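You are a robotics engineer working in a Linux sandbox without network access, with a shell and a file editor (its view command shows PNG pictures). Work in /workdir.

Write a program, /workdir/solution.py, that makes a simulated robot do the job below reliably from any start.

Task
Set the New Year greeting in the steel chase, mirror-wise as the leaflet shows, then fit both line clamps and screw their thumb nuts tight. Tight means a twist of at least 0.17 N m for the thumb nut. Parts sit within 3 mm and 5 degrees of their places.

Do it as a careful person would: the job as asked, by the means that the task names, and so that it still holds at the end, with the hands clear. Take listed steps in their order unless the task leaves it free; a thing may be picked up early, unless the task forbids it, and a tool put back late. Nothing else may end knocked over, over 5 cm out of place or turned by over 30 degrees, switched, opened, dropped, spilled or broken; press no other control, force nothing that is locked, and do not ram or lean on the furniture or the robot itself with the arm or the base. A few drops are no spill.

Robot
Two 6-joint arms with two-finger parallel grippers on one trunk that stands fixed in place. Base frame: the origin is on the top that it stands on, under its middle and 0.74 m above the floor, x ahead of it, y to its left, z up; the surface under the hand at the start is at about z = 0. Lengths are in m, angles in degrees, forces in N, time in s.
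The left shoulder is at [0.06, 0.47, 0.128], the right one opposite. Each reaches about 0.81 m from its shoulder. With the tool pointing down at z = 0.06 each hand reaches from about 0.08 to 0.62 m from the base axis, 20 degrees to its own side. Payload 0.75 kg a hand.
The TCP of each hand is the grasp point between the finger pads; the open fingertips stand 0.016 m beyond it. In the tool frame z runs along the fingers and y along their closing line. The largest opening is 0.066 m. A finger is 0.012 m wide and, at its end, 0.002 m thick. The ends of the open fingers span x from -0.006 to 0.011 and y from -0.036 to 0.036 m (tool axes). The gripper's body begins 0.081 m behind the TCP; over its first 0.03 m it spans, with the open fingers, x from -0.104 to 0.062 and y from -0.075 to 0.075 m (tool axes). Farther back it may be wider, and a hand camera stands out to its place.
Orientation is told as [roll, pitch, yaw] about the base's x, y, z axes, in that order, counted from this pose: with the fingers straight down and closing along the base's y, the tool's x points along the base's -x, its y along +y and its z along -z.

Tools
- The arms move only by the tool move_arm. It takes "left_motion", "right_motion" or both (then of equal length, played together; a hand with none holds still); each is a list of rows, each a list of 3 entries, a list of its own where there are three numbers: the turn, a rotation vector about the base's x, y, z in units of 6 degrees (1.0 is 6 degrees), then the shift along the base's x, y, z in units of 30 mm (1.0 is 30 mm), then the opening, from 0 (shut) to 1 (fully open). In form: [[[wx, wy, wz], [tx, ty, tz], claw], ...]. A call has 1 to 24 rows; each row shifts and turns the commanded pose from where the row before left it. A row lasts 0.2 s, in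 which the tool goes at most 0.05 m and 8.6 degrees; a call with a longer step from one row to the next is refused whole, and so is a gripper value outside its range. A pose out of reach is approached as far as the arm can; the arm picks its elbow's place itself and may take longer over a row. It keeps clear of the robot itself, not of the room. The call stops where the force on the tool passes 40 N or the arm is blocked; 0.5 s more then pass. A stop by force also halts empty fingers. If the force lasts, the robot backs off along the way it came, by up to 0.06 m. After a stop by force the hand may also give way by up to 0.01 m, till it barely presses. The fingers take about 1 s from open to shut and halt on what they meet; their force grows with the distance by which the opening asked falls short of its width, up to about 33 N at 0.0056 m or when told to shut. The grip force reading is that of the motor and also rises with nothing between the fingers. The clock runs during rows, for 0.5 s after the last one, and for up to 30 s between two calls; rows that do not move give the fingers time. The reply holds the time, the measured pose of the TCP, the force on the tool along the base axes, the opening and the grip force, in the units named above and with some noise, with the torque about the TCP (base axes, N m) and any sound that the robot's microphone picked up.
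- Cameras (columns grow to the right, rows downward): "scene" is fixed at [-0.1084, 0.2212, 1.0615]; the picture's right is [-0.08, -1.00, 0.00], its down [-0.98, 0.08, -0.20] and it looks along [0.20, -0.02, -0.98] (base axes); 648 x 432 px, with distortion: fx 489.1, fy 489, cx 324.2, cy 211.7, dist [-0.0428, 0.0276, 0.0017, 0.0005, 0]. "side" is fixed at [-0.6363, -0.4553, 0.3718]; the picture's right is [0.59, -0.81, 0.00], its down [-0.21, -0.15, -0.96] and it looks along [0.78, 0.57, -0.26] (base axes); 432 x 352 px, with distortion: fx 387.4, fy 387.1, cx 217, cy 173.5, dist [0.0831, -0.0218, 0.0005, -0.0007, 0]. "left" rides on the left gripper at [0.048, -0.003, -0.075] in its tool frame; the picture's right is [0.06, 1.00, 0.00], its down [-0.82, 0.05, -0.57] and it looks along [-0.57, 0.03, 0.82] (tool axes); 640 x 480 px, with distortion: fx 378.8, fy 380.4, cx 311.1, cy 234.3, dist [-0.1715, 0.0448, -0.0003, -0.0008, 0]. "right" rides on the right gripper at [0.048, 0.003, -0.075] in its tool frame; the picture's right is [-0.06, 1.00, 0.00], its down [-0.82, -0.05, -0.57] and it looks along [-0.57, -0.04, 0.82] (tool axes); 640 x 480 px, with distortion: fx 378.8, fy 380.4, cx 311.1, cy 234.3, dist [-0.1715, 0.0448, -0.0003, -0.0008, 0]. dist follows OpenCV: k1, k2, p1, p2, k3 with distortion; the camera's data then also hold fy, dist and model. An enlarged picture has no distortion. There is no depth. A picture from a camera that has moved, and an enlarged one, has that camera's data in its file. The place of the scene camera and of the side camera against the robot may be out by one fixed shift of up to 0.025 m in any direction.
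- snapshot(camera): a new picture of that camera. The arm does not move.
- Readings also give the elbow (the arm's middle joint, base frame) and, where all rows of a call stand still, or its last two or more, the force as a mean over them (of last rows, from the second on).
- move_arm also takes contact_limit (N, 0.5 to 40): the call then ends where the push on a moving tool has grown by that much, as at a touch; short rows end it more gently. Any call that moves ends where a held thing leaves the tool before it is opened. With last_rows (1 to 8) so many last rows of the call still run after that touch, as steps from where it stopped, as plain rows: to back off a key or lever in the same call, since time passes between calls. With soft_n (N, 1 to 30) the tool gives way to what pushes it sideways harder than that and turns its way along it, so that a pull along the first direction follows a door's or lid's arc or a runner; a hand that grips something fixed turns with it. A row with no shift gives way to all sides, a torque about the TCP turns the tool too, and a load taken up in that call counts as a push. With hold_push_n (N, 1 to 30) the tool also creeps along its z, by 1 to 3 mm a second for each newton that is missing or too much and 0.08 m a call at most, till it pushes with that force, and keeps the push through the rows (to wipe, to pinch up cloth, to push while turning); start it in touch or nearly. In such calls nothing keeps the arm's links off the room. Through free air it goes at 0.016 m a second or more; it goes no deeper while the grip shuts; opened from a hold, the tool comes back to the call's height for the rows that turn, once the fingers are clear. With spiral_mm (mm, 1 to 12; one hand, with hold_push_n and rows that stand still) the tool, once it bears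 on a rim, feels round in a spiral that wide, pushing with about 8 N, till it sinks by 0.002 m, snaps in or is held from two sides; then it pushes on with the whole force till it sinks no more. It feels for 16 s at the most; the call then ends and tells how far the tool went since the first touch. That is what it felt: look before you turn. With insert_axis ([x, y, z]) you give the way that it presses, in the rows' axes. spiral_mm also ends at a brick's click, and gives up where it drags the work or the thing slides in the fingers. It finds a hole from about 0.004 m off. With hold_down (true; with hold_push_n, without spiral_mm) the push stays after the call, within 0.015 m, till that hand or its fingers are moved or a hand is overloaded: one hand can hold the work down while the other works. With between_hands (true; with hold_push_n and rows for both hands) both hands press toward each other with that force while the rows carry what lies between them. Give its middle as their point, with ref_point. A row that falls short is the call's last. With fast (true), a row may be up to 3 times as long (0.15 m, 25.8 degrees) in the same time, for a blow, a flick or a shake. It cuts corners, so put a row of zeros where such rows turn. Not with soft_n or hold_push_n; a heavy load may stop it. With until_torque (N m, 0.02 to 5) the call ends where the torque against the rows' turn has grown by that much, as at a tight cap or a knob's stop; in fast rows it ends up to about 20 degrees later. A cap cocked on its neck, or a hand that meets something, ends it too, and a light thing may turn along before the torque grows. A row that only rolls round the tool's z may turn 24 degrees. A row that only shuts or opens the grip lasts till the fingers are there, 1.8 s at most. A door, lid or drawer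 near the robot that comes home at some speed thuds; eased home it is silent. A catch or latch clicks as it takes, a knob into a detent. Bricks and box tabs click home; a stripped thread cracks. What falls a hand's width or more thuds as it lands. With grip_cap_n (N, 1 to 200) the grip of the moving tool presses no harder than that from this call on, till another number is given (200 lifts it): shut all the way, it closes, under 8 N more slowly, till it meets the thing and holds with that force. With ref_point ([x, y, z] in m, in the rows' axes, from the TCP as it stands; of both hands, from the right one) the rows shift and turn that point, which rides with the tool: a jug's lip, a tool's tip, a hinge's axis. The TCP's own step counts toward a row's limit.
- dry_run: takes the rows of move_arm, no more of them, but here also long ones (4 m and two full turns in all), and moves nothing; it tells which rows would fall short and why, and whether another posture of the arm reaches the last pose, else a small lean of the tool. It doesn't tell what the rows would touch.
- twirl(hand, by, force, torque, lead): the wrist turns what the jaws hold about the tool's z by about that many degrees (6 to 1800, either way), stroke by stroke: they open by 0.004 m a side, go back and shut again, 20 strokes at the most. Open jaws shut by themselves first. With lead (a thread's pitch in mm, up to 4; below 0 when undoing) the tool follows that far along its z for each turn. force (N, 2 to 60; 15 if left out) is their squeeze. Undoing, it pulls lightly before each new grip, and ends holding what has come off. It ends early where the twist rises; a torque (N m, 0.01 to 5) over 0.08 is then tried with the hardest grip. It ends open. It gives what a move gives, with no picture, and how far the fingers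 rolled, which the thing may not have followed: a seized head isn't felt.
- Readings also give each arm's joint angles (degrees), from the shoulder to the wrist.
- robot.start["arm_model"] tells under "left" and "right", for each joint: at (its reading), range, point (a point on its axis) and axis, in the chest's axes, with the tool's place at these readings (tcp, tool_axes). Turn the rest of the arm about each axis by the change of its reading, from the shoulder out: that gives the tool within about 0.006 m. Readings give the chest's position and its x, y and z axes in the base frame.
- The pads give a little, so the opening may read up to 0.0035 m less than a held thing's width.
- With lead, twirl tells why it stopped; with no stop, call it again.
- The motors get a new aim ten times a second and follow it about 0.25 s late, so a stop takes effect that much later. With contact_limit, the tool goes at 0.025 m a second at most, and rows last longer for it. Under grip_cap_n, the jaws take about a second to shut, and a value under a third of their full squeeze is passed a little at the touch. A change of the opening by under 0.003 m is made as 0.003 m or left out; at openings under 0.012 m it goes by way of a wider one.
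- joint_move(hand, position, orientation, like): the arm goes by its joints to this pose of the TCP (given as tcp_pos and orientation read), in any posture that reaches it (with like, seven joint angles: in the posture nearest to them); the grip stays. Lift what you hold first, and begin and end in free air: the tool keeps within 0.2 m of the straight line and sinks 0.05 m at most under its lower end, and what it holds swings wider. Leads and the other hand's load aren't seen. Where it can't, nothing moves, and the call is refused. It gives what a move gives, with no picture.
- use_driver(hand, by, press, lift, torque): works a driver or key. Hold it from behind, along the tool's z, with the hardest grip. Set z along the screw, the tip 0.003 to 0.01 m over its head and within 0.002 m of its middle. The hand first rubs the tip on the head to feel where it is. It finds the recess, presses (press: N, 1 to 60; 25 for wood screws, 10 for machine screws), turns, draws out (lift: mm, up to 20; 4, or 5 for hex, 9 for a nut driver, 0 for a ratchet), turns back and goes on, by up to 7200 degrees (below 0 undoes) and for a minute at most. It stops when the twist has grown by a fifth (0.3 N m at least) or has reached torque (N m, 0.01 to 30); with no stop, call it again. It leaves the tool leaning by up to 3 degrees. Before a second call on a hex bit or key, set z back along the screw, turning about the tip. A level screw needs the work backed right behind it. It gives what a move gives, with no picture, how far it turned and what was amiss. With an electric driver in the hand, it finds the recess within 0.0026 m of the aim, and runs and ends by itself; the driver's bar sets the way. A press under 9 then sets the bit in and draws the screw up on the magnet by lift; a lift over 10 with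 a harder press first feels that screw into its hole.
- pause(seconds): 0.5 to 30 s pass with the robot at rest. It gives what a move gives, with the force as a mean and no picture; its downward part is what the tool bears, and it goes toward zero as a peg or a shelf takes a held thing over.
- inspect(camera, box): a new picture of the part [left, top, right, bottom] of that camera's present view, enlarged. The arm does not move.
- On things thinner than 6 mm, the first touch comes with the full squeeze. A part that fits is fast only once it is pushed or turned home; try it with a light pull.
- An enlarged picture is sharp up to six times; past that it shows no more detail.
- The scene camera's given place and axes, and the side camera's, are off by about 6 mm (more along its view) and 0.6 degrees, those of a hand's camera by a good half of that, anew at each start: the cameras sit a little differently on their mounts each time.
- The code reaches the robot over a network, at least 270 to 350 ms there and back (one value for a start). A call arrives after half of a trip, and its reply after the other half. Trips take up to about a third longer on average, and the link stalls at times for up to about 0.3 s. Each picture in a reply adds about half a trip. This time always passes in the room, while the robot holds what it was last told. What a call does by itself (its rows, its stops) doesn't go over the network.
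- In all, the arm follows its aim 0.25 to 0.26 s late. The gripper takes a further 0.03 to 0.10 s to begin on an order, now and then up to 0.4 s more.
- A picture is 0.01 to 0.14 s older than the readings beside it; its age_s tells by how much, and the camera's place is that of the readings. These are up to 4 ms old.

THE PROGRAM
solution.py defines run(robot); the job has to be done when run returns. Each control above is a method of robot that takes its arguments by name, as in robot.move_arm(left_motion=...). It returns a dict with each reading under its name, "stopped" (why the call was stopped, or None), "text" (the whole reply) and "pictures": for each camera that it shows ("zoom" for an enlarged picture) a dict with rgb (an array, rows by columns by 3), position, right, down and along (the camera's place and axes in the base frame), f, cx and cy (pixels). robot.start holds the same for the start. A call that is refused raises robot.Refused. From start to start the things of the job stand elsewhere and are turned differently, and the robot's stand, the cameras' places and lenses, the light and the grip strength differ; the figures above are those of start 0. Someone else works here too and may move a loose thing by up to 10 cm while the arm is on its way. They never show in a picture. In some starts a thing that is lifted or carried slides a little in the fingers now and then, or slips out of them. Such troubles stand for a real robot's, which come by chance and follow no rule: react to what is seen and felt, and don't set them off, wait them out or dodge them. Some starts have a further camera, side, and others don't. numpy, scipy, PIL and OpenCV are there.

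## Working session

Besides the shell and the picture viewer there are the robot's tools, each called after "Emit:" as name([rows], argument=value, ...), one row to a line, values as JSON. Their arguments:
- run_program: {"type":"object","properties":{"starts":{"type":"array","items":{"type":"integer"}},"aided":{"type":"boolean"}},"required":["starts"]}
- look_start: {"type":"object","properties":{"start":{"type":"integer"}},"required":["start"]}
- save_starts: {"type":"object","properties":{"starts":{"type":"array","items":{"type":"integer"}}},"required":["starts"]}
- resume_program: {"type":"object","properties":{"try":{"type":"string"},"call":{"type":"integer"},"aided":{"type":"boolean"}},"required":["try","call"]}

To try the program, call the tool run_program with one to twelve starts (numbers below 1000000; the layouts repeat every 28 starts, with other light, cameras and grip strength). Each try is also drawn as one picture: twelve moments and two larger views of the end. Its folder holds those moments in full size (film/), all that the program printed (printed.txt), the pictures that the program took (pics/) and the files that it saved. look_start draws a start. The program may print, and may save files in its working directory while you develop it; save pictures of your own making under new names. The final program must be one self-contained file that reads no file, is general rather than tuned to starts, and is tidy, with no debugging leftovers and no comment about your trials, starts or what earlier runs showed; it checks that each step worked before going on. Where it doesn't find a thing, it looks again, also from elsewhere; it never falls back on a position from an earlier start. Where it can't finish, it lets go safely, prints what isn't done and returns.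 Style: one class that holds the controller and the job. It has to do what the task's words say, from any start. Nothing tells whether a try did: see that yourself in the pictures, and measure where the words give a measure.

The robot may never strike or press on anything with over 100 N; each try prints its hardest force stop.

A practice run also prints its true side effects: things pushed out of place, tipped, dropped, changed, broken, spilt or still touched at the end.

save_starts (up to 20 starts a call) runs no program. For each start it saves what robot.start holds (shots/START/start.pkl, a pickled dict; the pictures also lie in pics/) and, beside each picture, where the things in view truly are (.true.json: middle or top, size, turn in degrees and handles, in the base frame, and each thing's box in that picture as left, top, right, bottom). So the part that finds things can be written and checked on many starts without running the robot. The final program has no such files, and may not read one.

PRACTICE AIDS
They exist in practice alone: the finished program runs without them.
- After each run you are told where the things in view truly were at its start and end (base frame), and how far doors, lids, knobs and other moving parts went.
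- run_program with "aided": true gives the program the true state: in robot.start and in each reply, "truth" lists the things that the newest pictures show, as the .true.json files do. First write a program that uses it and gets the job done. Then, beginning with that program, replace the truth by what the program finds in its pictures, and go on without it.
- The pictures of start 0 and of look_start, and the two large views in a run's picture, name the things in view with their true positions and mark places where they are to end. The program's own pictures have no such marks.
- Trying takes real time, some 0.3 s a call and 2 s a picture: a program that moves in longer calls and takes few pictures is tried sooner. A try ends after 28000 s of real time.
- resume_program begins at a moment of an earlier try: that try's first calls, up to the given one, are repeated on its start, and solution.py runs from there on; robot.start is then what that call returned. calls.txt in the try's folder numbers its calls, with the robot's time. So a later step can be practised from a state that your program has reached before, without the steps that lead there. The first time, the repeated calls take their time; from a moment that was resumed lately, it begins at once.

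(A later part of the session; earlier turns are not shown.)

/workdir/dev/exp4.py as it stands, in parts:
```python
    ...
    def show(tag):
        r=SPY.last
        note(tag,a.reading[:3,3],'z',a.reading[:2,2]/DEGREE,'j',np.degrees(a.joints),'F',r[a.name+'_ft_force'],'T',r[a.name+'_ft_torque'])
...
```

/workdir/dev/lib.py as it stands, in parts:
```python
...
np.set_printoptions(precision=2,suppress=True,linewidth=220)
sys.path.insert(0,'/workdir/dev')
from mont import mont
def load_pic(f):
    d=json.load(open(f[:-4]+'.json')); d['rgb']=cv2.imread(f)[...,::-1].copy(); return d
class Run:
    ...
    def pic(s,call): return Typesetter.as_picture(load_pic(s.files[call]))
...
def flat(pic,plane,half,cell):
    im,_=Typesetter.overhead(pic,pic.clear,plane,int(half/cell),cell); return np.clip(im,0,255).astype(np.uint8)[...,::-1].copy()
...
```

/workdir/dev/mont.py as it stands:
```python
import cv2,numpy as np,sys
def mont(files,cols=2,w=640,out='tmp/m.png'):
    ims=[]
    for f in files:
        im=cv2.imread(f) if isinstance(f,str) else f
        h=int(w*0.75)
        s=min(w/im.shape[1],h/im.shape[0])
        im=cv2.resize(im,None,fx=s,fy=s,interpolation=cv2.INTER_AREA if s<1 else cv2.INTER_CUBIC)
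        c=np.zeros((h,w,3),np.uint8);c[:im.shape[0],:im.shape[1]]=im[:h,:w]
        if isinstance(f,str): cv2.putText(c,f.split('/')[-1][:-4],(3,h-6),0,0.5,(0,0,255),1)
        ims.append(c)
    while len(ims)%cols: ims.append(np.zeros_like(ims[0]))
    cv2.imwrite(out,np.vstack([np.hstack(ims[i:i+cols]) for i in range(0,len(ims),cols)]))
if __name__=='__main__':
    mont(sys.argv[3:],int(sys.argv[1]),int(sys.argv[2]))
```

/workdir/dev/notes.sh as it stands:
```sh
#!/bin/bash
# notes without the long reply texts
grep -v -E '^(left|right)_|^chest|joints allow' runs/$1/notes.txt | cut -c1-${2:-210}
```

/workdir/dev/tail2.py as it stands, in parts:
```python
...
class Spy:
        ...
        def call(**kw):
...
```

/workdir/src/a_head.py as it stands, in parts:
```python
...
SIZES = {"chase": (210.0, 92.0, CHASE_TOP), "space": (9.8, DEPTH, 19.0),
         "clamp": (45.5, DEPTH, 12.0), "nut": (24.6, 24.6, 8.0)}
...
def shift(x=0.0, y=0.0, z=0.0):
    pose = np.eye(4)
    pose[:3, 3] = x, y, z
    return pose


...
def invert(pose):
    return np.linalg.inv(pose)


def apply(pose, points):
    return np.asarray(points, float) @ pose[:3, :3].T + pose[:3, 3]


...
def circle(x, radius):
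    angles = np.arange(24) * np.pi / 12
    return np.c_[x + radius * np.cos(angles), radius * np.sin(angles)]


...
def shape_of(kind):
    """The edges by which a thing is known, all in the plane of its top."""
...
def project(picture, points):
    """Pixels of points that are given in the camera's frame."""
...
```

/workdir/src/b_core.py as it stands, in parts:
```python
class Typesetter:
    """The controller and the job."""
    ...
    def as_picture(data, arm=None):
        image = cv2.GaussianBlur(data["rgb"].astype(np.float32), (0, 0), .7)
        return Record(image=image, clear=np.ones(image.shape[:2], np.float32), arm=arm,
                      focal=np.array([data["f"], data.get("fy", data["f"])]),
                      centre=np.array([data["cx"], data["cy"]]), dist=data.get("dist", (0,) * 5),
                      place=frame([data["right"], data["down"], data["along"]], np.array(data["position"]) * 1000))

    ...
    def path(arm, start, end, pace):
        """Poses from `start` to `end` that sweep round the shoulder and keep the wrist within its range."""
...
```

```bash
cd /workdir && dev/notes.sh 018_start1 | awk -F'[][ ]' '$2>=240 && $2<=410' | cut -c1-200
```

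```text
[240 347s] TEXT ["left hand would fall short: row 2 (row 2: the arm would meet the robot's body; short by 0.007 m and 0.0 degrees; no clear posture reaches the last pose from here; it does with the to
[244 357s]    spot [-13.3 373.3] 90 
[245 357s] TEXT ["left hand would fall short: row 1, 2 (row 1: the arm would meet the robot's body; short by 0.155 m and 49.0 degrees; no clear posture reaches the last pose from here)"]
[246 357s] TEXT ["left hand would fall short: row 1, 2 (row 1: the arm would meet the robot's body; short by 0.161 m and 48.0 degrees; no clear posture reaches the last pose from here)"]
[247 357s] TEXT ["left hand would fall short: row 1, 2 (row 1: the arm would meet the robot's body; short by 0.111 m and 13.0 degrees; no clear posture reaches the last pose from here)"]
[248 357s] TEXT ["left hand would fall short: row 1, 2 (row 1: the arm would meet the robot's body; short by 0.202 m and 115.0 degrees; no clear posture reaches the last pose from here)"]
[249 357s] TEXT ["left hand would fall short: row 2 (row 2: the arm would meet the robot's body; short by 0.007 m and 0.0 degrees; no clear posture reaches the last pose from here; it does with the to
[250 357s] TEXT ["left hand would fall short: row 1, 2 (row 1: the arm would meet the robot's body; short by 0.206 m and 169.0 degrees; another posture of the arm reaches the last pose)"]
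[250 357s] SETBACK a part of the table is out of sight
[251 357s] TEXT ["left hand would fall short: row 1, 2 (row 1: the arm would meet the robot's body; short by 0.212 m and 16.0 degrees; no clear posture reaches the last pose from here)"]
[252 357s] TEXT ["left hand would fall short: row 1, 2 (row 1: the arm would meet the robot's body; short by 0.239 m and 17.0 degrees; another posture of the arm reaches the last pose)"]
[253 357s] TEXT ["left hand would fall short: row 1, 2 (row 1: the arm would meet the robot's body; short by 0.169 m and 16.0 degrees; no clear posture reaches the last pose from here)"]
[254 357s] TEXT ["left hand would fall short: row 1, 2 (row 1: the arm would meet the robot's body; short by 0.204 m and 46.0 degrees; no clear posture reaches the last pose from here; it does with th
[255 357s] TEXT ["left hand would fall short: row 1, 2 (row 1: the arm would meet the robot's body; short by 0.263 m and 82.0 degrees; no clear posture reaches the last pose from here; it does with th
[256 357s] TEXT ["left hand would fall short: row 1, 2 (row 1: the arm would meet the robot's body; short by 0.237 m and 97.0 degrees; another posture of the arm reaches the last pose)"]
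[257 357s] TEXT ["left hand would fall short: row 1, 2 (row 1: the arm would meet the robot's body; short by 0.292 m and 140.0 degrees; another posture of the arm reaches the last pose)"]
[257 357s] SETBACK a part of the table is out of sight
[258 357s] TEXT ["left hand would fall short: row 1, 2 (row 1: the arm would meet the robot's body; short by 0.272 m and 21.0 degrees; another posture of the arm reaches the last pose)"]
[259 357s] TEXT ["left hand would fall short: row 1, 2 (row 1: the arm would meet the robot's body; short by 0.299 m and 21.0 degrees; another posture of the arm reaches the last pose)"]
[260 357s] TEXT ["left hand would fall short: row 1, 2 (row 1: the arm would meet the robot's body; short by 0.223 m and 21.0 degrees; no clear posture reaches the last pose from here; it does with th
[264 370s]    spot [266.7 393.3] 90 
[268 378s]    spot [303.3 326.7] 90 
[272 384s]    spot [340. 230.] 90 
[276 390s]    spot [315.3  82.4] 90 
[282 401s]    spot [362.2 -20. ] 90 
[286 407s]    spot [ 340.  -106.7] 90 7:0.37@437,-34,0/-71
[290 413s]    spot [286.7 -73.3] 90 
[294 419s]    spot [ 380. -140.] 90 nut:0.64@450,-105,0/0
[294 419s] STEP 0 space
[295 419s]  plan right space cost 0.0 head 180 tilt 0 [ 211.8 -179.6]
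[298 426s]    spot [ 212.3 -186.2] 16 
[298 426s]    spot [ 212.3 -186.2] 110 P:0.82@163,-191,7/-85 7:0.57@113,-195,7/-86
[298 426s] SETBACK the space is not where it was
[299 431s] STEP 0 space
[303 435s]    spot [ 220. -180.] 90 2:0.81@216,-238,7/-86 P:0.78@162,-191,7/-86 star:0.72@166,-242,7/-85 space:0.54@212,-187,7/95
[304 435s]  plan right space cost 0.9 head 180 tilt 0 [ 212.3 -193.5]
[307 444s]    spot [ 211.7 -186.9] 16 space:0.40@212,-186,7/94
[307 444s]    track space  OK sh 0.90 vis 1.00 like 1.00 surp 0.2 [0.2 0.  0.5 0.  0.1 0.2]
[309 447s]    track space  OK sh 0.88 vis 1.00 like 1.00 surp 1.2 [ 1.5 -0.1  3.6  0.1  0.1 -0. ]
[310 448s]   arrive [ 0.3  0.6 -1.1] calls 1
[311 448s]    track space  FAIL sh 0.95 vis 1.00 like 0.00 surp 1.2 [ 1.3 -0.2  2.7  0.   0.1 -0.3]
[312 450s]   picked [0.3 0.  0.4] op 16.8 N 32.6
[316 458s]    track space held OK sh 0.99 vis 0.48 like 1.00 surp 1.8 [-1.9  0.1 -4.3  0.  -1.1 -0. ]
[316 458s]    track chase  OK sh 0.89 vis 0.37 like 1.00 surp 0.6 [ 0.3 -0.1  0.3  0.   0.1 -0. ]
[318 460s]    track space held OK sh 0.96 vis 0.46 like 1.00 surp 1.6 [-1.8  0.1 -4.   0.1 -0.9  0.1]
[318 460s]    track chase  OK sh 0.81 vis 0.35 like 1.00 surp 2.1 [-0.4  0.   0.8 -0.   0.1 -0.1]
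[319 461s]   above [42.3 21.2 14.2  0.1 -0.5  0.1] err [ 1.2  0.2 -4.8] F [-6.2 -0.6  3. ] op 16.8
[320 463s]   sunk/1 [39.8 20.8 11.4  0.2  0.5  0.1] err [-0.8 -0.3  4.4] F [-3.1  0.9  3.3] op 16.8
[323 466s]   release [46.7 20.9  6.8  0.1  0.4  0. ] err [-1.6 -0.2 -0.7] F [-13.6  -0.6   5.6] op 16.8
[326 470s]    track chase  OK sh 0.83 vis 0.41 like 1.00 surp 1.3 [ 0.7 -0.  -0.4  0.1 -0.  -0. ]
[326 470s]    track space  OK sh 0.95 vis 1.00 like 1.00 surp 0.5 [ 0.5 -0.1  1.3  0.   0.1  0.2]
[326 470s]   PLACED space [ 0.7 -0.1  0.   0.   0.1  0.2] chase [ 222.3   -6.  -118.7]
[326 470s] STEP 1 H
[329 475s]  plan left H cost 2.5 head -0 tilt 0 [175.6 320. ]
[332 479s]    spot [174.1 323.2] 16 H:0.76@174,323,7/115
[332 479s]    track H  OK sh 0.97 vis 1.00 like 0.96 surp 0.3 [-0.3 -0.1  0.7 -0.   0.  -0.1]
[334 482s]    track H  OK sh 0.97 vis 1.00 like 0.87 surp 0.7 [-0.5 -0.1  0.8  0.   0.   0.1]
[335 484s]   arrive [ 1.1 -0.1  0.1] calls 1
[336 484s]    track H  OK sh 0.98 vis 1.00 like 0.82 surp 0.9 [-0.7 -0.1  1.   0.   0.   0. ]
[337 485s]   picked [-0.7  0.  -1.8] op 16.9 N 32.8
[341 492s]    track H held FAIL sh 0.64 vis 0.70 like 0.48 surp 0.4 [-0.2 -0.   0.6 -0.  -0.3  0. ]
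[341 492s]    track chase  OK sh 0.97 vis 0.29 like 1.00 surp 1.1 [-1.4  0.2 -0.1 -0.1  0.1  0. ]
[343 494s]    track H held FAIL sh 0.62 vis 0.70 like 0.46 surp 0.4 [-0.3 -0.   0.7  0.  -0.2 -0.1]
[343 494s]    track chase  OK sh 0.86 vis 0.28 like 1.00 surp 0.4 [ 0.  -0.1  0.  -0.1 -0.   0.1]
[344 496s]   above [26.7 19.4 15.2 -0.2  0.2  0.1] err [-0.5 -1.5 -3.8] F [3.1 3.9 1.9] op 16.9
[345 497s]   sunk/1 [28.4 21.2 10.7  0.1 -0.1 -0.2] err [1.  0.1 3.7] F [2.3 1.4 2.5] op 16.9
[347 500s]   release [32.3 21.1  6.8  0.1  0.  -0.2] err [-2.2  0.1 -0.7] F [-11.  -10.3  -0.4] op 16.9
[350 502s]    track chase  OK sh 0.85 vis 0.29 like 1.00 surp 0.7 [ 0.  -0.1 -0.4 -0.  -0.   0. ]
[350 502s]    track H  OK sh 0.91 vis 1.00 like 0.88 surp 0.5 [ 0.2 -0.1 -0.7  0.   0.  -0.3]
[350 502s]    track space  FAIL sh 0.23 vis 0.70 like 1.00 surp 1.6 [ 2.7  0.3 -0.8 -0.   0.  -0. ]
[350 502s]   PLACED H [-0.2 -0.1 -0.   0.   0.  -0.3] chase [ 221.9   -5.2 -118.4]
[350 502s] STEP 2 A
[351 502s]  plan left A cost 1.1 head -0 tilt 0 [106.6 230.3]
[355 508s]    spot [105.1 233.5] 16 A:0.80@105,234,7/-65
[355 508s]    track A  OK sh 0.97 vis 1.00 like 0.97 surp 0.2 [-0.1 -0.   0.4 -0.   0.  -0.1]
[357 511s]    track A  OK sh 0.95 vis 1.00 like 0.91 surp 0.7 [-0.1 -0.2  0.1  0.  -0.   0. ]
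[358 513s]   arrive [ 0.6 -0.4 -1.7] calls 1
[359 513s]    track A  OK sh 0.96 vis 1.00 like 0.75 surp 0.5 [-0.1  0.1  0.1 -0.   0.  -0. ]
[360 515s]   picked [-0.5  0.   1.2] op 17.0 N 32.5
[364 521s]    track A held OK sh 0.96 vis 0.78 like 0.77 surp 0.2 [-0.  -0.  -0.  -0.1  0.   0.1]
[364 521s]    track chase  OK sh 0.93 vis 0.31 like 1.00 surp 0.5 [-0.3 -0.1  0.2 -0.1  0.  -0.1]
[366 522s]    track A held FAIL sh 0.96 vis 0.78 like 0.55 surp 0.2 [-0.   0.  -0.1  0.   0.2 -0. ]
[366 522s]    track chase  OK sh 0.87 vis 0.29 like 1.00 surp 0.5 [ 0.1  0.2  0.1 -0.  -0.   0.1]
[367 524s]   above [ 9.7 21.1 19.  -0.1  0.2  0.1] err [-0.1  0.1 -0. ] F [1.9 2.3 3.4] op 17.0
[368 526s]   sunk/1 [10.4 21.   7.3  0.  -0.1  0.2] err [ 0.5 -0.   0.3] F [2.8 1.8 4.3] op 17.0
[370 528s]   release [15.5 21.2  7.4  0.   0.1  0.3] err [-3.3  0.2 -0.1] F [-11.8 -10.3   2. ] op 17.0
[373 532s]    track chase  OK sh 0.87 vis 0.31 like 1.00 surp 0.9 [-0.2 -0.1 -0.5 -0.  -0.  -0.1]
[373 532s]    track A  OK sh 0.92 vis 1.00 like 0.96 surp 0.4 [ 0.2  0.2 -0.5 -0.1 -0.   0.1]
[373 532s]    track H  OK sh 0.95 vis 1.00 like 0.88 surp 0.6 [ 0.8 -0.  -0.6 -0.   0.1  0.2]
[373 532s]   PLACED A [ 0.6  0.2 -0.  -0.1 -0.   0.1] chase [ 222.1   -5.1 -118.4]
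[373 532s] STEP 3 P
[376 537s]  plan right P cost 0.2 head 180 tilt 0 [ 162.4 -186.7]
[379 542s]    spot [ 162.7 -191. ] 16 P:0.79@162,-190,7/-85
[379 542s]    track P  OK sh 0.89 vis 1.00 like 0.94 surp 0.1 [ 0.  -0.  -0.1 -0.  -0.  -0.4]
[381 544s]    track P  OK sh 0.86 vis 1.00 like 0.86 surp 1.2 [-0.4 -0.  -0.   0.  -0.1  0. ]
[382 546s]   arrive [0.  0.1 0.4] calls 1
[383 546s]    track P  OK sh 0.92 vis 1.00 like 0.88 surp 1.5 [ 0.3  0.  -0.3  0.   0.   0.2]
[384 548s]   picked [-0.  0. -1.] op 16.9 N 33.2
[388 554s]    track P held FAIL sh 0.73 vis 0.71 like 0.36 surp 0.6 [ 1.  -0.1 -0.8  0.2 -2.   0.1]
[388 554s]    track chase  OK sh 0.90 vis 0.30 like 1.00 surp 0.8 [ 0.8  0.1 -0.2  0.  -0.  -0.1]
[390 555s]    track P held FAIL sh 0.75 vis 0.71 like 0.35 surp 0.4 [ 0.9 -0.1 -0.8  0.2 -1.9  0. ]
[390 555s]    track chase  OK sh 0.84 vis 0.29 like 1.00 surp 1.0 [0.  0.2 0.5 0.  0.1 0.1]
[391 557s]   above [-7.6 22.  18.   0.1 -0.  -0.3] err [-1.3  0.9 -1. ] F [-3.1  0.   3.4] op 16.9
[392 559s]   sunk/1 [-6.  21.2  7.9 -0.1 -0.   0.2] err [0.2 0.3 0.9] F [-2.7 -0.1  5.3] op 16.9
[394 561s]   release [-0.7 21.1  8.1 -0.2  0.7  0.3] err [-3.6  0.1  0.6] F [-17.3  -1.4   9. ] op 16.9
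[397 565s]    track chase  OK sh 0.83 vis 0.34 like 1.00 surp 1.9 [-0.1  0.2 -0.9  0.1  0.1 -0.1]
[397 565s]    track P  FAIL sh 0.87 vis 1.00 like 0.55 surp 0.6 [ 0.1  0.2 -0.8 -0.  -0.1  0.2]
[398 565s]    spot [240.3 -15.4] 16 A:0.77@233,-30,8/-118
[398 565s]    spot [240.3 -15.4] 110 A:0.77@233,-30,8/-118 H:0.73@224,-45,8/62
[398 565s] SETBACK the P is not where it was
[399 572s] STEP 3 P
[403 574s]    spot [240. -20.] 90 H:0.80@224,-45,8/62 A:0.77@232,-29,8/-118 P:0.66@240,-15,8/-118
[404 574s]  plan right P cost 0.0 head 180 tilt 0 [242.1 -11.3]
[407 580s]    spot [240.  -15.1] 16 A:0.78@233,-30,8/-118 P:0.62@240,-16,8/-118
[407 580s]    track P  OK sh 0.93 vis 1.00 like 0.85 surp 0.1 [-0.1 -0.  -0.4  0.  -0.   0.1]
[409 583s]    track P  OK sh 0.79 vis 1.00 like 0.70 surp 0.2 [-0.   0.  -0.2 -0.  -0.   0.1]
[410 585s]   arrive [ 1.  -0.2 -0.1] calls 1
```

View /workdir/runs/018_start1/film.png

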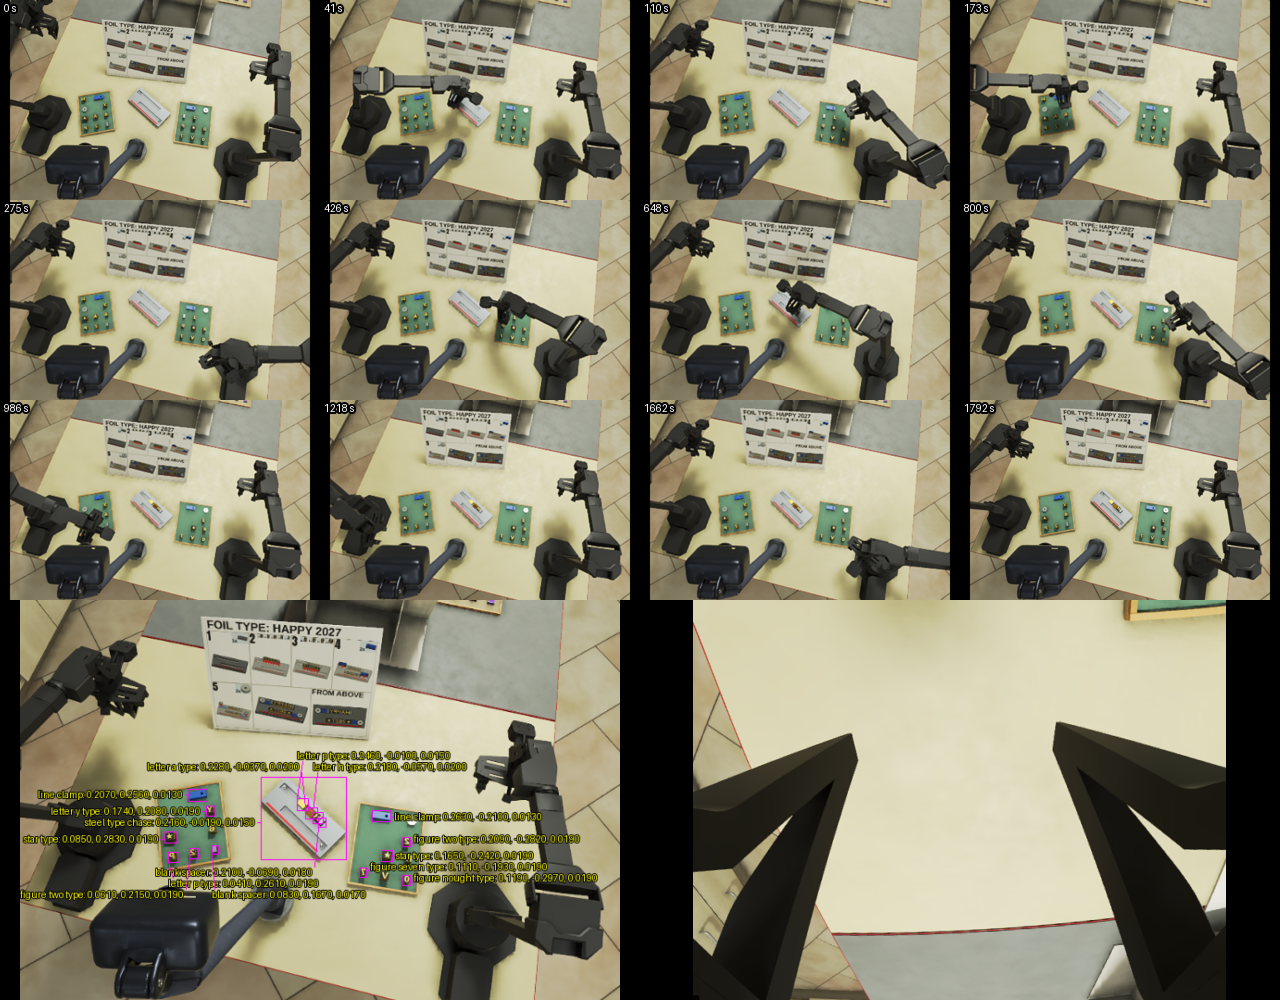

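```bash
cd /workdir && cat > dev/show.py <<'EOF'
# show.py RUN cols width call[:kind] ... : pictures with fitted outlines, optionally cropped round the kind
import sys;sys.path.insert(0,'/workdir/dev')
from lib import *
R=Run(sys.argv[1]);ims=[]
for a in sys.argv[4:]:
    c,_,k=a.partition(':');c=int(c);p=R.pic(c);im=cv2.imread(R.files[c]);S=1;o=np.zeros(2)
    fs=[f for f in R.fits if f['call']==c and f['kind'] not in('camera','fingers')]
    if k:
        f=[f for f in fs if f['kind']==k.rstrip('-')][-1];px=project(p,apply(f['seen'],[(0,0,SIZES[f['kind']][2])]))[0]
        o=np.clip(px-(107,80),0,(640-214,480-160)).astype(int);S=3
        im=cv2.resize(im[o[1]:o[1]+160,o[0]:o[0]+214],None,fx=3,fy=3,interpolation=cv2.INTER_CUBIC)
    if not k.endswith('-'):
      for f in fs:
        for x in (project(p,apply(f['seen'],shape_of(f['kind']).points))-o+.5)*S-.5:
            if abs(x).max()<3000: cv2.circle(im,tuple(np.round(x).astype(int)),1,(0,0,255) if f['kind']!='chase' else (0,255,255),-1)
    cv2.putText(im,a,(5,20),0,.7,(255,0,255),2);ims.append(im)
mont(ims,int(sys.argv[2]),int(sys.argv[3]))
EOF
python dev/show.py 018_start1 3 520 341:H 388:P 397:P 311:space 318:space 350:space 298 366:A 397; dev/notes.sh 018_start1 | awk -F'[][ ]' '$2<240' | grep -v TEXT | cut -c1-180 | head -60
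```

```text
[7 10s]    fingers True [ 47.6   2.4 -77.7]
[7 10s]    track chase  OK sh 0.97 vis 0.93 like 1.00 surp 1.0 [-9.7 10.9 -0.8 -0.8 -0.8  1.2]
[11 14s]    track chase  OK sh 0.84 vis 0.71 like 1.00 surp 0.8 [ 0.3  0.3  0.2  0.2  0.1 -0. ]
[16 20s]    track chase  OK sh 0.94 vis 0.84 like 1.00 surp 0.9 [ 0.4 -0.   0.1  0.1  0.  -0.1]
[22 30s]    fingers True [ 49.1  -4.7 -76.4]
[22 30s]    track chase  OK sh 0.97 vis 0.76 like 1.00 surp 2.3 [ 5.2  5.  -0.8  2.   1.   0.1]
[26 34s]    track chase  OK sh 0.91 vis 0.72 like 1.00 surp 1.2 [ 0.6 -0.3  0.1  0.1 -0.2  0. ]
[31 41s]    track chase  OK sh 0.96 vis 0.87 like 1.00 surp 1.9 [ 0.2  0.6  1.1 -0.1  0.1  0. ]
[36 46s]    spot [145.2 211. ] 90 Y:0.82@172,207,7/-66 6:0.80@127,186,7/-63 A:0.79@105,234,7/-65 star:0.65@82,281,7/7
[40 52s]    spot [191.6 264.2] 90 nut:0.97@128,302,7/0 clamp:0.87@205,255,7/-64 H:0.83@174,323,7/115 Y:0.78@172,207,7/-66
[44 58s]    spot [160.  326.7] 90 nut:0.98@128,302,7/-0 clamp:0.90@205,255,7/-66 H:0.80@174,323,7/115
[48 64s]    spot [ 66.7 264. ] 90 P:0.80@37,259,7/-66 A:0.74@104,233,7/-65 2:0.72@59,212,7/-66 star:0.68@83,280,7/-65 6:0.44@126,186,7/-62
[52 70s]    spot [ 25. 240.] 90 P:0.82@37,259,7/-65 2:0.75@59,212,7/-66 star:0.66@82,281,7/7 space:0.43@81,166,7/115
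[56 76s]    spot [ 80.  163.3] 90 A:0.82@105,234,7/-65 2:0.80@60,213,7/-66 space:0.52@81,166,7/114
[62 88s]    spot [ 113. -213.] 90 0:0.90@120,-297,7/96 R:0.76@170,-293,7/-87 V:0.76@116,-245,7/-85 P:0.67@162,-189,7/-84 7:0.64@112,-194,7/-85
[66 95s]    spot [ 196.6 -233.8] 90 clamp:0.93@264,-209,7/-86 R:0.79@170,-294,7/-85 P:0.76@161,-190,7/-85 V:0.74@116,-246,7/-85 2:0.71@216,-238,7/-86 star:0.68@166,-242,7/-85 space
[70 101s]    spot [ 249.4 -265.9] 90 clamp:0.93@263,-211,7/-85 R:0.79@170,-294,7/-86 2:0.67@216,-238,7/-88
[74 107s]    spot [ 280. -300.] 90 
[78 113s]    spot [ 132.5 -312.5] 90 0:0.69@120,-297,7/93 R:0.60@170,-293,7/-86 V:0.57@115,-245,7/-84 2:0.52@216,-236,7/-89 star:0.47@165,-241,7/-85
[82 119s]    spot [ 264. -168.] 90 clamp:0.91@264,-211,7/-85 2:0.81@216,-239,7/-85 space:0.51@212,-187,7/95
[86 125s]    spot [ 327.5 -205. ] 90 clamp:0.87@264,-212,7/-85
[90 131s]    spot [ 198.7 -109.3] 90 space:0.58@212,-186,7/95
[96 142s]    spot [120. 300.] 90 nut:0.98@128,301,7/0 clamp:0.89@205,255,7/-65 A:0.71@104,233,7/-65 star:0.58@82,281,7/7
[101 149s]    spot [ 30. 340.] 90 P:0.80@37,260,7/-66
[105 155s]    spot [-30.  266.7] 90 
[109 161s]    spot [ 17.1 140. ] 90 2:0.85@59,213,7/-66
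[113 167s]    spot [80. 80.] 90 space:0.54@82,166,7/115
[117 173s]    spot [204. 148.] 90 6:0.81@127,187,7/-64 Y:0.79@172,208,7/-65
[121 179s]    spot [270.  203.3] 90 
[125 184s]    spot [264. 276.] 90 
[129 190s]    spot [210. 370.] 90 nut:0.98@128,301,7/0
[133 198s]    spot [222.1   8.4] 90 
[137 203s]    spot [180.   0.] 90 
[141 209s]    spot [270.  20.] 90 
[147 221s]    spot [  96.7 -126.7] 90 P:0.81@163,-190,7/-85 7:0.79@113,-194,7/-86
[151 226s]    spot [  42.2 -184.4] 90 V:0.74@116,-245,7/-85
[155 232s]    spot [  54. -306.] 90 V:0.58@115,-245,7/-85
[159 239s]    spot [ 190. -360.] 90 
[163 245s]    spot [ 300.  -346.7] 90 
[167 251s]    spot [ 260.  -405.7] 90 
[175 262s]    spot [ 124. -412.] 90 
[183 270s]    spot [  20.  -373.3] 90 
[187 276s]    spot [ -10. -295.] 90 
[191 282s]    spot [ -13.3 -276.7] 90 
[195 288s]    spot [ -13.3 -226.7] 90 
[199 293s]    spot [   5. -125.] 90 
[203 299s]    spot [  10. -110.] 90 
[207 305s]    spot [115.  -18.3] 90 
[211 311s]    spot [104. -12.] 90 
[215 316s]    spot [ 93.3 -13.3] 90 
[221 329s]    spot [66.7  6.7] 90 
[227 335s]    spot [-6.7 66.7] 90 
[231 341s]    spot [-45. 155.] 90 
[235 347s]    spot [-80.  246.7] 90 
```

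View /workdir/tmp/m.png

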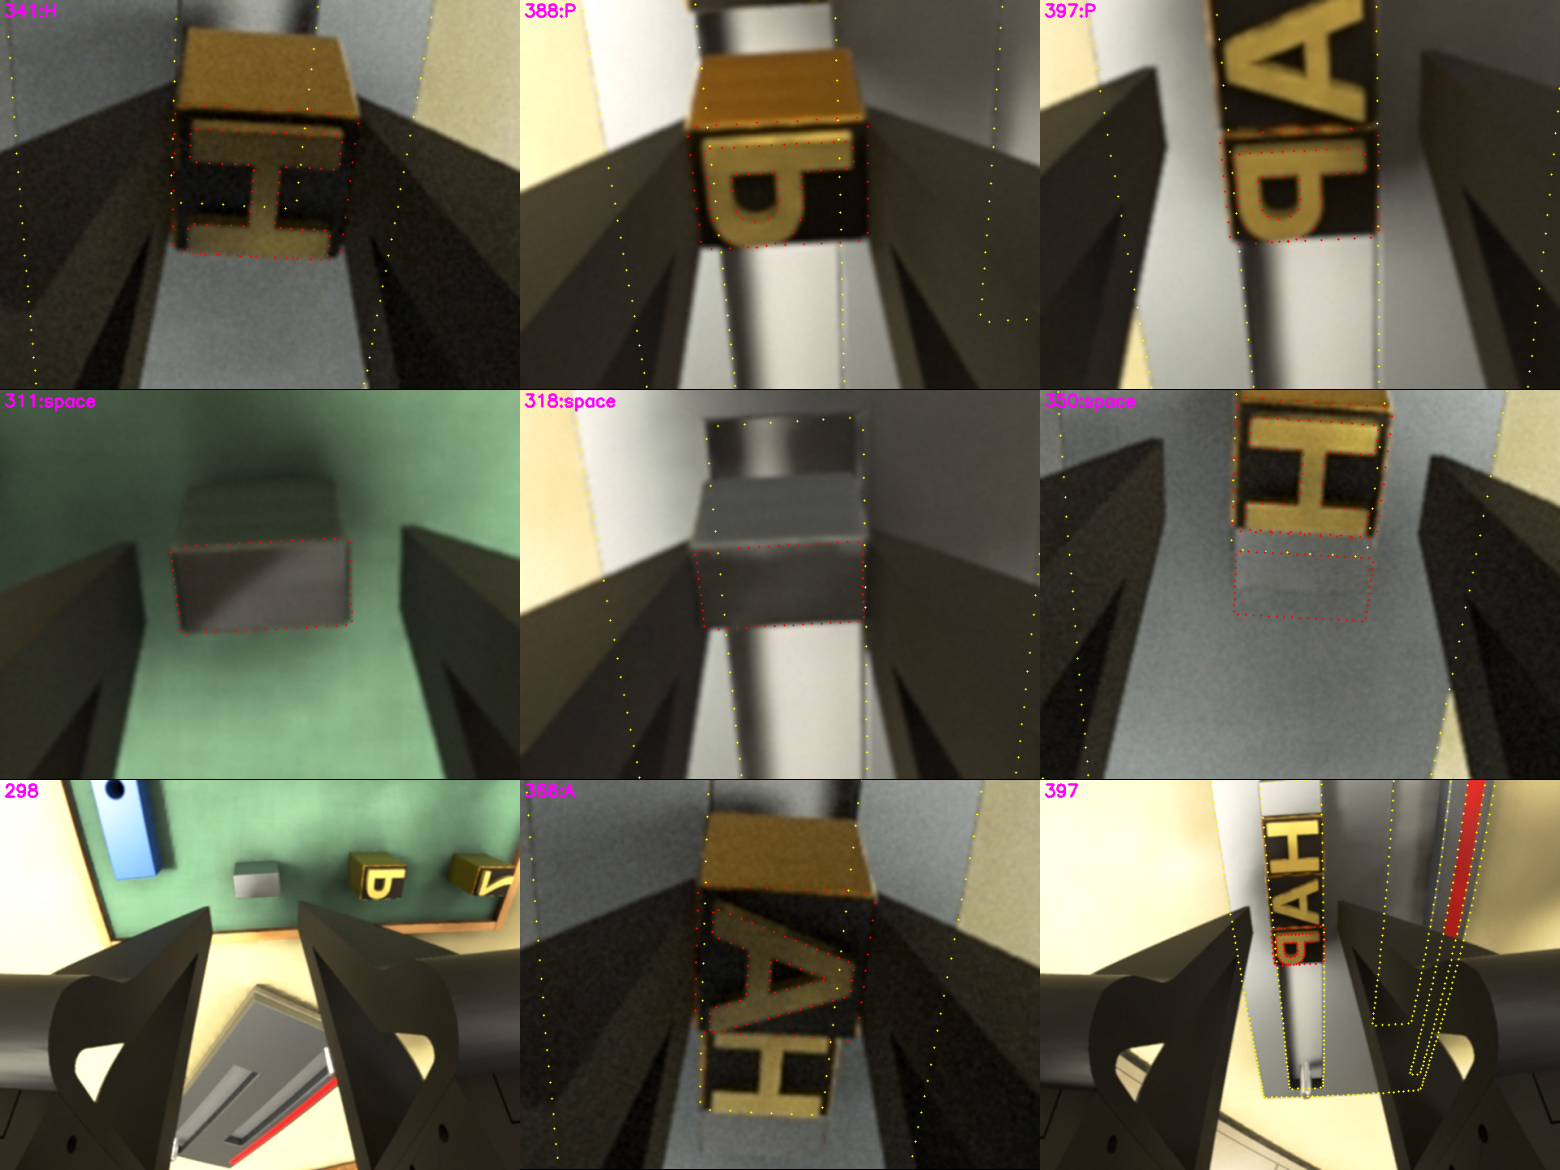

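```bash
cd /workdir && python dev/show.py 018_start1 3 520 70 74 66 286 294 282; cp tmp/m.png tmp/m1.png; dev/notes.sh 018_start1 | awk -F'[][ ]' '$2>=410 && $2<=510' | cut -c1-200
```

```text
[410 585s]   arrive [ 1.  -0.2 -0.1] calls 1
[411 585s]    track P  OK sh 0.83 vis 1.00 like 0.68 surp 2.3 [-0.1  0.   1.1 -0.  -0.1  0.1]
[412 586s]   picked [-1.3  0.  -3.4] op 16.9 N 33.0
[416 591s]    track P held FAIL sh 0.73 vis 0.72 like 0.31 surp 0.7 [ 0.3 -0.1 -1.8  0.2 -1.6  0. ]
[416 591s]    track chase  OK sh 0.88 vis 0.29 like 1.00 surp 0.7 [ 0.2 -0.2  0.4 -0.   0.   0. ]
[418 592s]    track P held FAIL sh 0.73 vis 0.72 like 0.31 surp 0.5 [ 0.4 -0.  -1.7  0.2 -1.6 -0. ]
[418 592s]    track chase  OK sh 0.78 vis 0.29 like 1.00 surp 0.9 [ 0.6  0.1 -0.2 -0.   0.   0. ]
[419 594s]   above [-6.6 20.7 19.7  0.1 -0.  -0.2] err [-0.4 -0.3  0.7] F [-3.3 -1.8  3.4] op 16.9
[420 596s]   sunk/1 [-6.  20.7  8.8 -0.  -0.  -0.2] err [ 0.3 -0.2  1.8] F [-7.6 -0.2 13.8] op 16.9
[422 598s]   release [-1.1 20.9  8.9 -0.2  0.9  0.2] err [-4.2 -0.   1.5] F [-16.3  -0.8  10.4] op 16.9
[425 602s]    track chase  OK sh 0.81 vis 0.33 like 1.00 surp 1.1 [-0.4 -0.5 -0.2  0.   0.1 -0. ]
[425 602s]    track P  FAIL sh 0.87 vis 1.00 like 0.50 surp 0.5 [ 0.1  0.1 -0.6 -0.  -0.1  0.1]
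[426 602s]    spot [239.9 -15.1] 16 A:0.78@232,-30,8/-118
[426 602s]    spot [239.9 -15.1] 110 A:0.78@232,-30,8/-118
[426 602s] SETBACK the P is not where it was
[427 608s] STEP 3 P
[431 611s]    spot [240. -20.] 90 A:0.80@232,-30,8/-118 H:0.79@224,-45,8/62 P:0.69@240,-15,8/-118 space:0.49@217,-57,8/62
[432 611s]  plan right P cost 0.0 head 180 tilt 0 [241.9 -11.5]
[435 617s]    spot [239.8 -15.3] 16 A:0.79@232,-30,8/-118 P:0.60@240,-15,8/-118
[435 617s]    track P  OK sh 0.95 vis 1.00 like 0.84 surp 0.1 [-0.2  0.  -0.4  0.  -0.   0. ]
[437 620s]    track P  OK sh 0.83 vis 1.00 like 0.68 surp 0.6 [-0.2 -0.1 -0.5  0.  -0.   0. ]
[438 622s]   arrive [ 0.2 -0.5 -0.5] calls 1
[439 622s]    track P  OK sh 0.86 vis 1.00 like 0.68 surp 0.5 [ 0.2  0.1  0.3 -0.  -0.   0.1]
[440 623s]   picked [-0.4  0.  -0.4] op 16.9 N 33.2
[444 628s]    track P held FAIL sh 0.80 vis 0.72 like 0.33 surp 0.9 [-0.1 -0.1 -1.2  0.1 -0.6  0. ]
[444 628s]    track chase  OK sh 0.94 vis 0.30 like 1.00 surp 0.2 [-0.   0.1  0.  -0.   0.   0. ]
[446 629s]    track P held FAIL sh 0.78 vis 0.72 like 0.32 surp 0.9 [-0.  -0.  -1.1  0.1 -0.7 -0. ]
[446 629s]    track chase  OK sh 0.87 vis 0.28 like 1.00 surp 1.2 [ 0.8  0.2  0.1 -0.  -0.  -0. ]
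[447 631s]   above [-13.4  21.8  29.5  -0.1   2.2  -0.3] err [-6.2  0.8 10.6] F [-16.7  -0.7  18.8] op 16.9
[448 634s]   sunk/1 [-6.7 20.8  7.6 -0.   0.4 -0.2] err [-0.2 -0.2  0.6] F [-1.9  2.   9.4] op 16.9
[451 638s]   release [-2.5 21.3  7.8 -0.1  1.4 -0.4] err [-7.6  0.4  0.4] F [-32.5  -2.   11.5] op 16.9
[454 640s]    track chase  OK sh 0.82 vis 0.33 like 1.00 surp 3.3 [ 2.6 -0.2 -0.1  0.1 -0.  -0.4]
[454 640s]    track P  FAIL sh 0.96 vis 1.00 like 0.58 surp 2.4 [-3.7 -0.  -0.3  0.1 -0.2 -0.1]
[455 640s]    spot [239.2 -16.7] 16 
[455 640s]    spot [239.2 -16.7] 110 
[455 640s] SETBACK the P is not where it was
[456 646s] STEP 3 P
[460 650s]    spot [240. -20.] 90 H:0.71@222,-48,8/61 P:0.68@241,-13,8/-119
[461 650s]  plan right P cost 0.0 head 180 tilt 0 [243.1  -9.1]
[464 656s]    spot [241.  -12.9] 16 
[464 656s]    spot [241.  -12.9] 110 H:0.79@223,-48,8/61
[464 656s] SETBACK the P is not where it was
[465 661s] STEP 3 P
[469 664s]    spot [240. -20.] 90 H:0.73@222,-48,8/61 P:0.66@241,-13,8/-119
[470 664s]  plan right P cost 0.0 head 180 tilt 0 [243.1  -9.3]
[473 670s]    spot [241.  -13.1] 16 P:0.45@241,-13,8/-119
[473 670s]    track P  OK sh 0.85 vis 1.00 like 0.77 surp 0.2 [-0.2 -0.  -0.5 -0.  -0.   0.1]
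[475 672s]    track P  OK sh 0.78 vis 1.00 like 0.67 surp 1.9 [ 0.3  0.2 -0.4 -0.   0.   0. ]
[476 674s]   arrive [-1.2  1.2  0.6] calls 1
[477 674s]    track P  OK sh 0.83 vis 1.00 like 0.70 surp 1.6 [ 0.4  0.4  0.6 -0.1 -0.   0.1]
[478 676s]   picked [ 1.   0.  -2.1] op 16.9 N 33.1
[482 680s]    track P held FAIL sh 0.75 vis 0.70 like 0.36 surp 0.6 [ 0.1 -0.  -0.8  0.1 -0.3 -0. ]
[482 680s]    track chase  OK sh 0.87 vis 0.29 like 1.00 surp 1.0 [ 0.9  0.2 -0.2  0.  -0.  -0. ]
[484 682s]    track P held FAIL sh 0.76 vis 0.70 like 0.36 surp 0.6 [ 0.1 -0.  -0.6  0.1 -0.3 -0. ]
[484 682s]    track chase  OK sh 0.84 vis 0.29 like 1.00 surp 0.2 [ 0.  -0.1  0.   0.   0.  -0. ]
[485 684s]   above [-10.4  20.1  31.6  -0.3   1.9   0.1] err [-3.3 -0.8 12.8] F [-13.   -1.3  19. ] op 16.9
[487 688s]   sunk/2 [-9.5 21.6  6.4 -0.   0.9 -0. ] err [-2.9 -1.4 -0.5] F [-17.   -2.9   9. ] op 16.9
[489 691s]   release [-3.1 22.4  6.2 -0.1  1.8 -0.2] err [-8.1  1.5 -1.1] F [-31.5  -3.1  11.1] op 16.9
[492 693s]    track chase  FAIL sh 0.76 vis 0.33 like 1.00 surp 9.5 [ 6.5  1.  -0.5 -0.1 -0.4 -1.5]
[492 693s]    track chase  OK sh 0.82 vis 0.33 like 1.00 surp 0.6 [10.2  0.9  0.1  0.   0.1 -1.4]
[492 693s] SETBACK the chase has moved
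[492 693s]   PLACED P [-1.9 -0.   0.   0.  -0.   0. ] chase [ 215.1  -18.8 -120.4]
[493 696s] STEP 3 P
[494 696s]  plan right P cost 1.0 head 180 tilt 0 [237.  -22.9]
[498 701s] SETBACK the right arm fell short
[498 701s] STEP 3 P
[499 701s]  plan right P cost 1.0 head 180 tilt 0 [237.  -22.9]
[502 703s]    spot [234.8 -26.7] 16 
[502 703s]    spot [234.8 -26.7] 110 H:0.78@218,-57,8/59
[502 703s] SETBACK the P is not where it was
[503 709s] STEP 3 P
[507 712s]    spot [240. -20.] 90 H:0.80@218,-57,8/59 space:0.46@210,-69,8/59
```

View /workdir/tmp/m1.png

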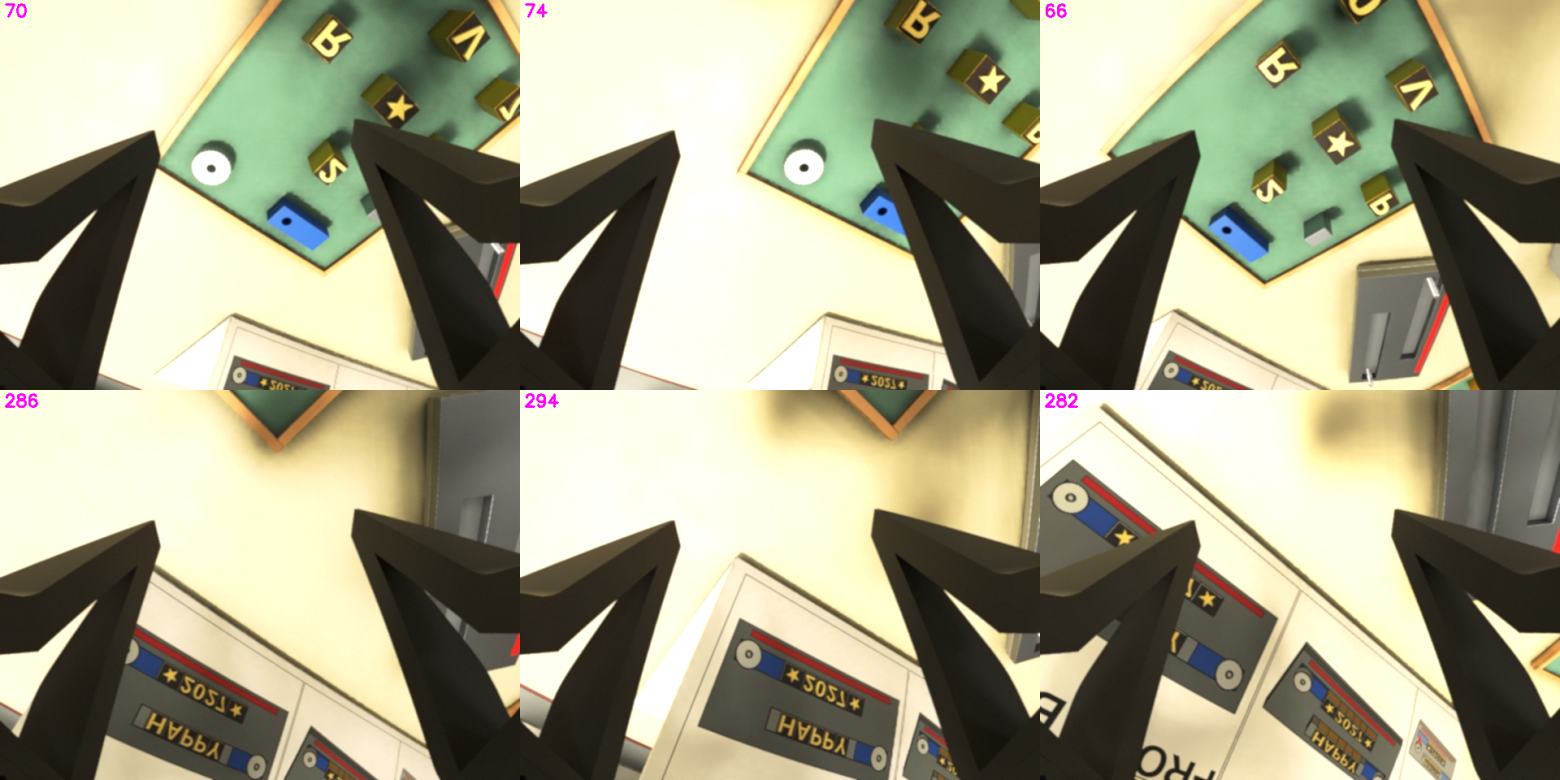

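```bash
cd /workdir && ls shots | tr '\n' ' '; ls shots/1 shots/1/pics; python - <<'EOF'
import sys,glob;sys.path.insert(0,'dev')
from mont import mont
fs=sorted(glob.glob('shots/*/pics/*side.png'),key=lambda f:int(f.split('/')[1]))
print([f.split('/')[1] for f in fs])
mont(fs[:12],4,400)
EOF
```

```text
0 1 10 11 12 13 14 15 16 17 18 19 2 20 21 22 23 24 25 26 27 3 4 5 6 7 8 9 shots/1:
pics
start.pkl

shots/1/pics:
000_left.json
000_left.png
000_left.true.json
000_right.json
000_right.png
000_right.true.json
000_scene.json
000_scene.png
000_scene.true.json
000_side.json
000_side.png
000_side.true.json
['0', '1', '2', '3', '4', '5', '6', '7', '8', '9', '10', '11', '12', '13', '14', '15', '16', '17', '18', '19', '20', '21', '22', '23', '24', '25', '26', '27']
```

View /workdir/tmp/m.png

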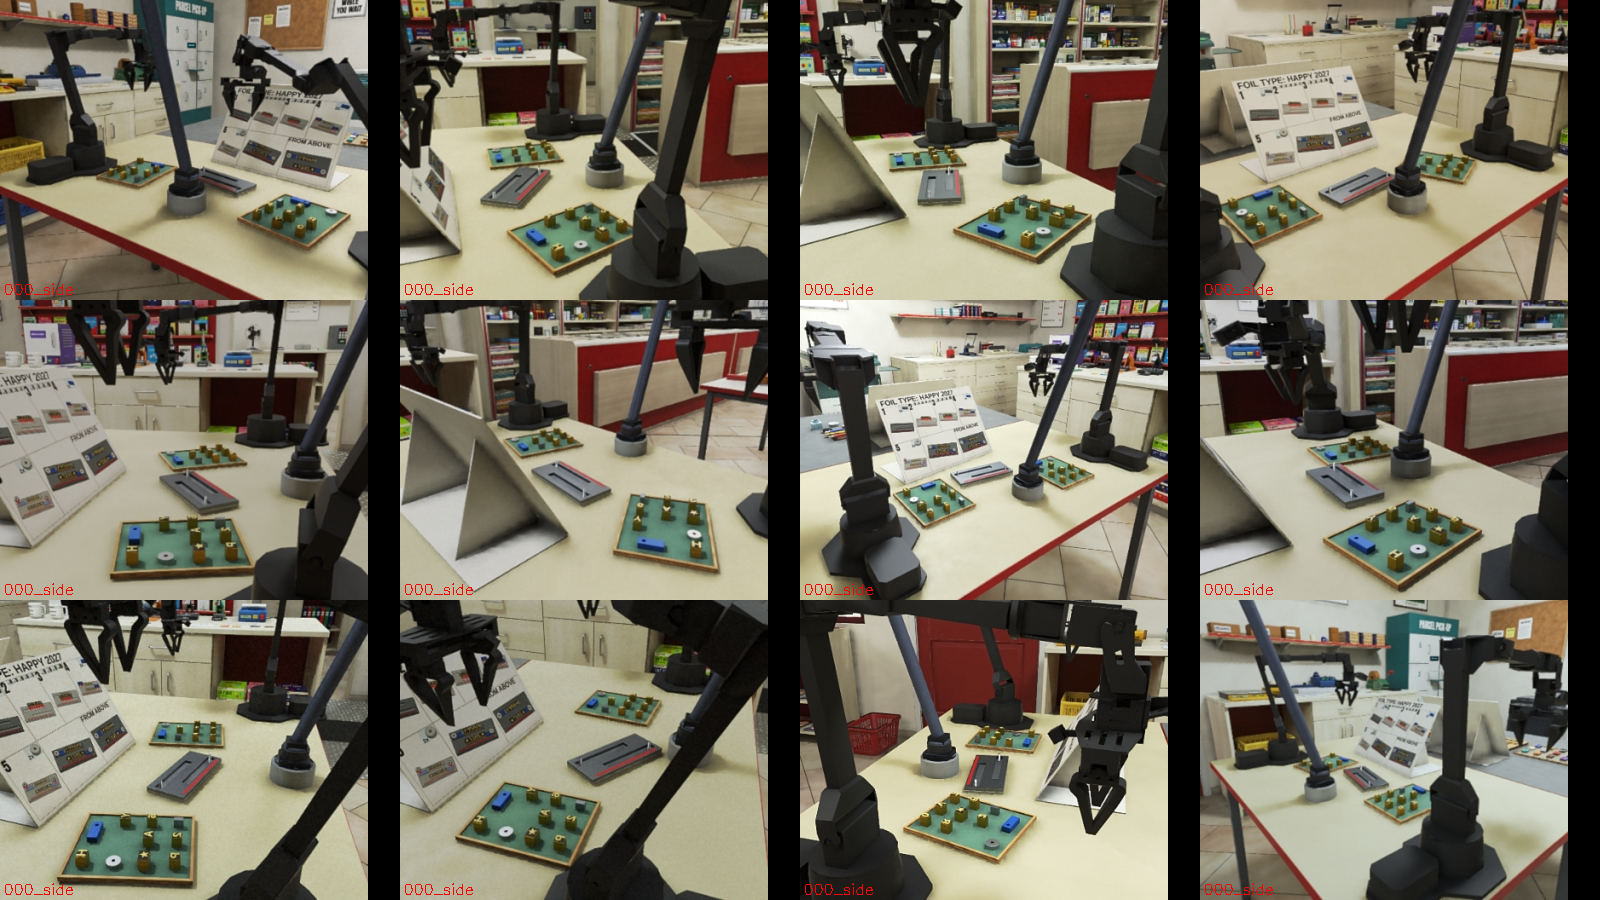

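```bash
cd /workdir && cat > dev/top.py <<'EOF'
import sys;sys.path.insert(0,'/workdir/dev')
from lib import *
ims=[]
for s in range(28):
    p=Typesetter.as_picture(load_pic(f'shots/{s}/pics/000_scene.png'))
    pl=invert(p.place)@shift(280,0,0)
    im=flat(p,pl,480,3.0)  # x right, y down(+)
    im=np.ascontiguousarray(im.transpose(1,0,2)[::-1,::-1])
    def px(x,y): return (int(160-y/3),int(160-(x-280)/3))
    for x in range(0,700,100): cv2.line(im,px(x,480),px(x,-480),(255,255,0) if x==400 else (120,120,120),1)
    for y in(-440,440): cv2.circle(im,px(330,y),4,(0,0,255),-1)
    cv2.putText(im,str(s),(5,20),0,.7,(255,0,255),2)
    ims.append(im[20:290])
rows=[np.hstack(ims[i:i+6]+[np.zeros_like(ims[0])]*(6-len(ims[i:i+6]))) for i in range(0,28,6)]
cv2.imwrite('tmp/m.png',np.vstack(rows))
EOF
python dev/top.py
```

```text
(no output)
```

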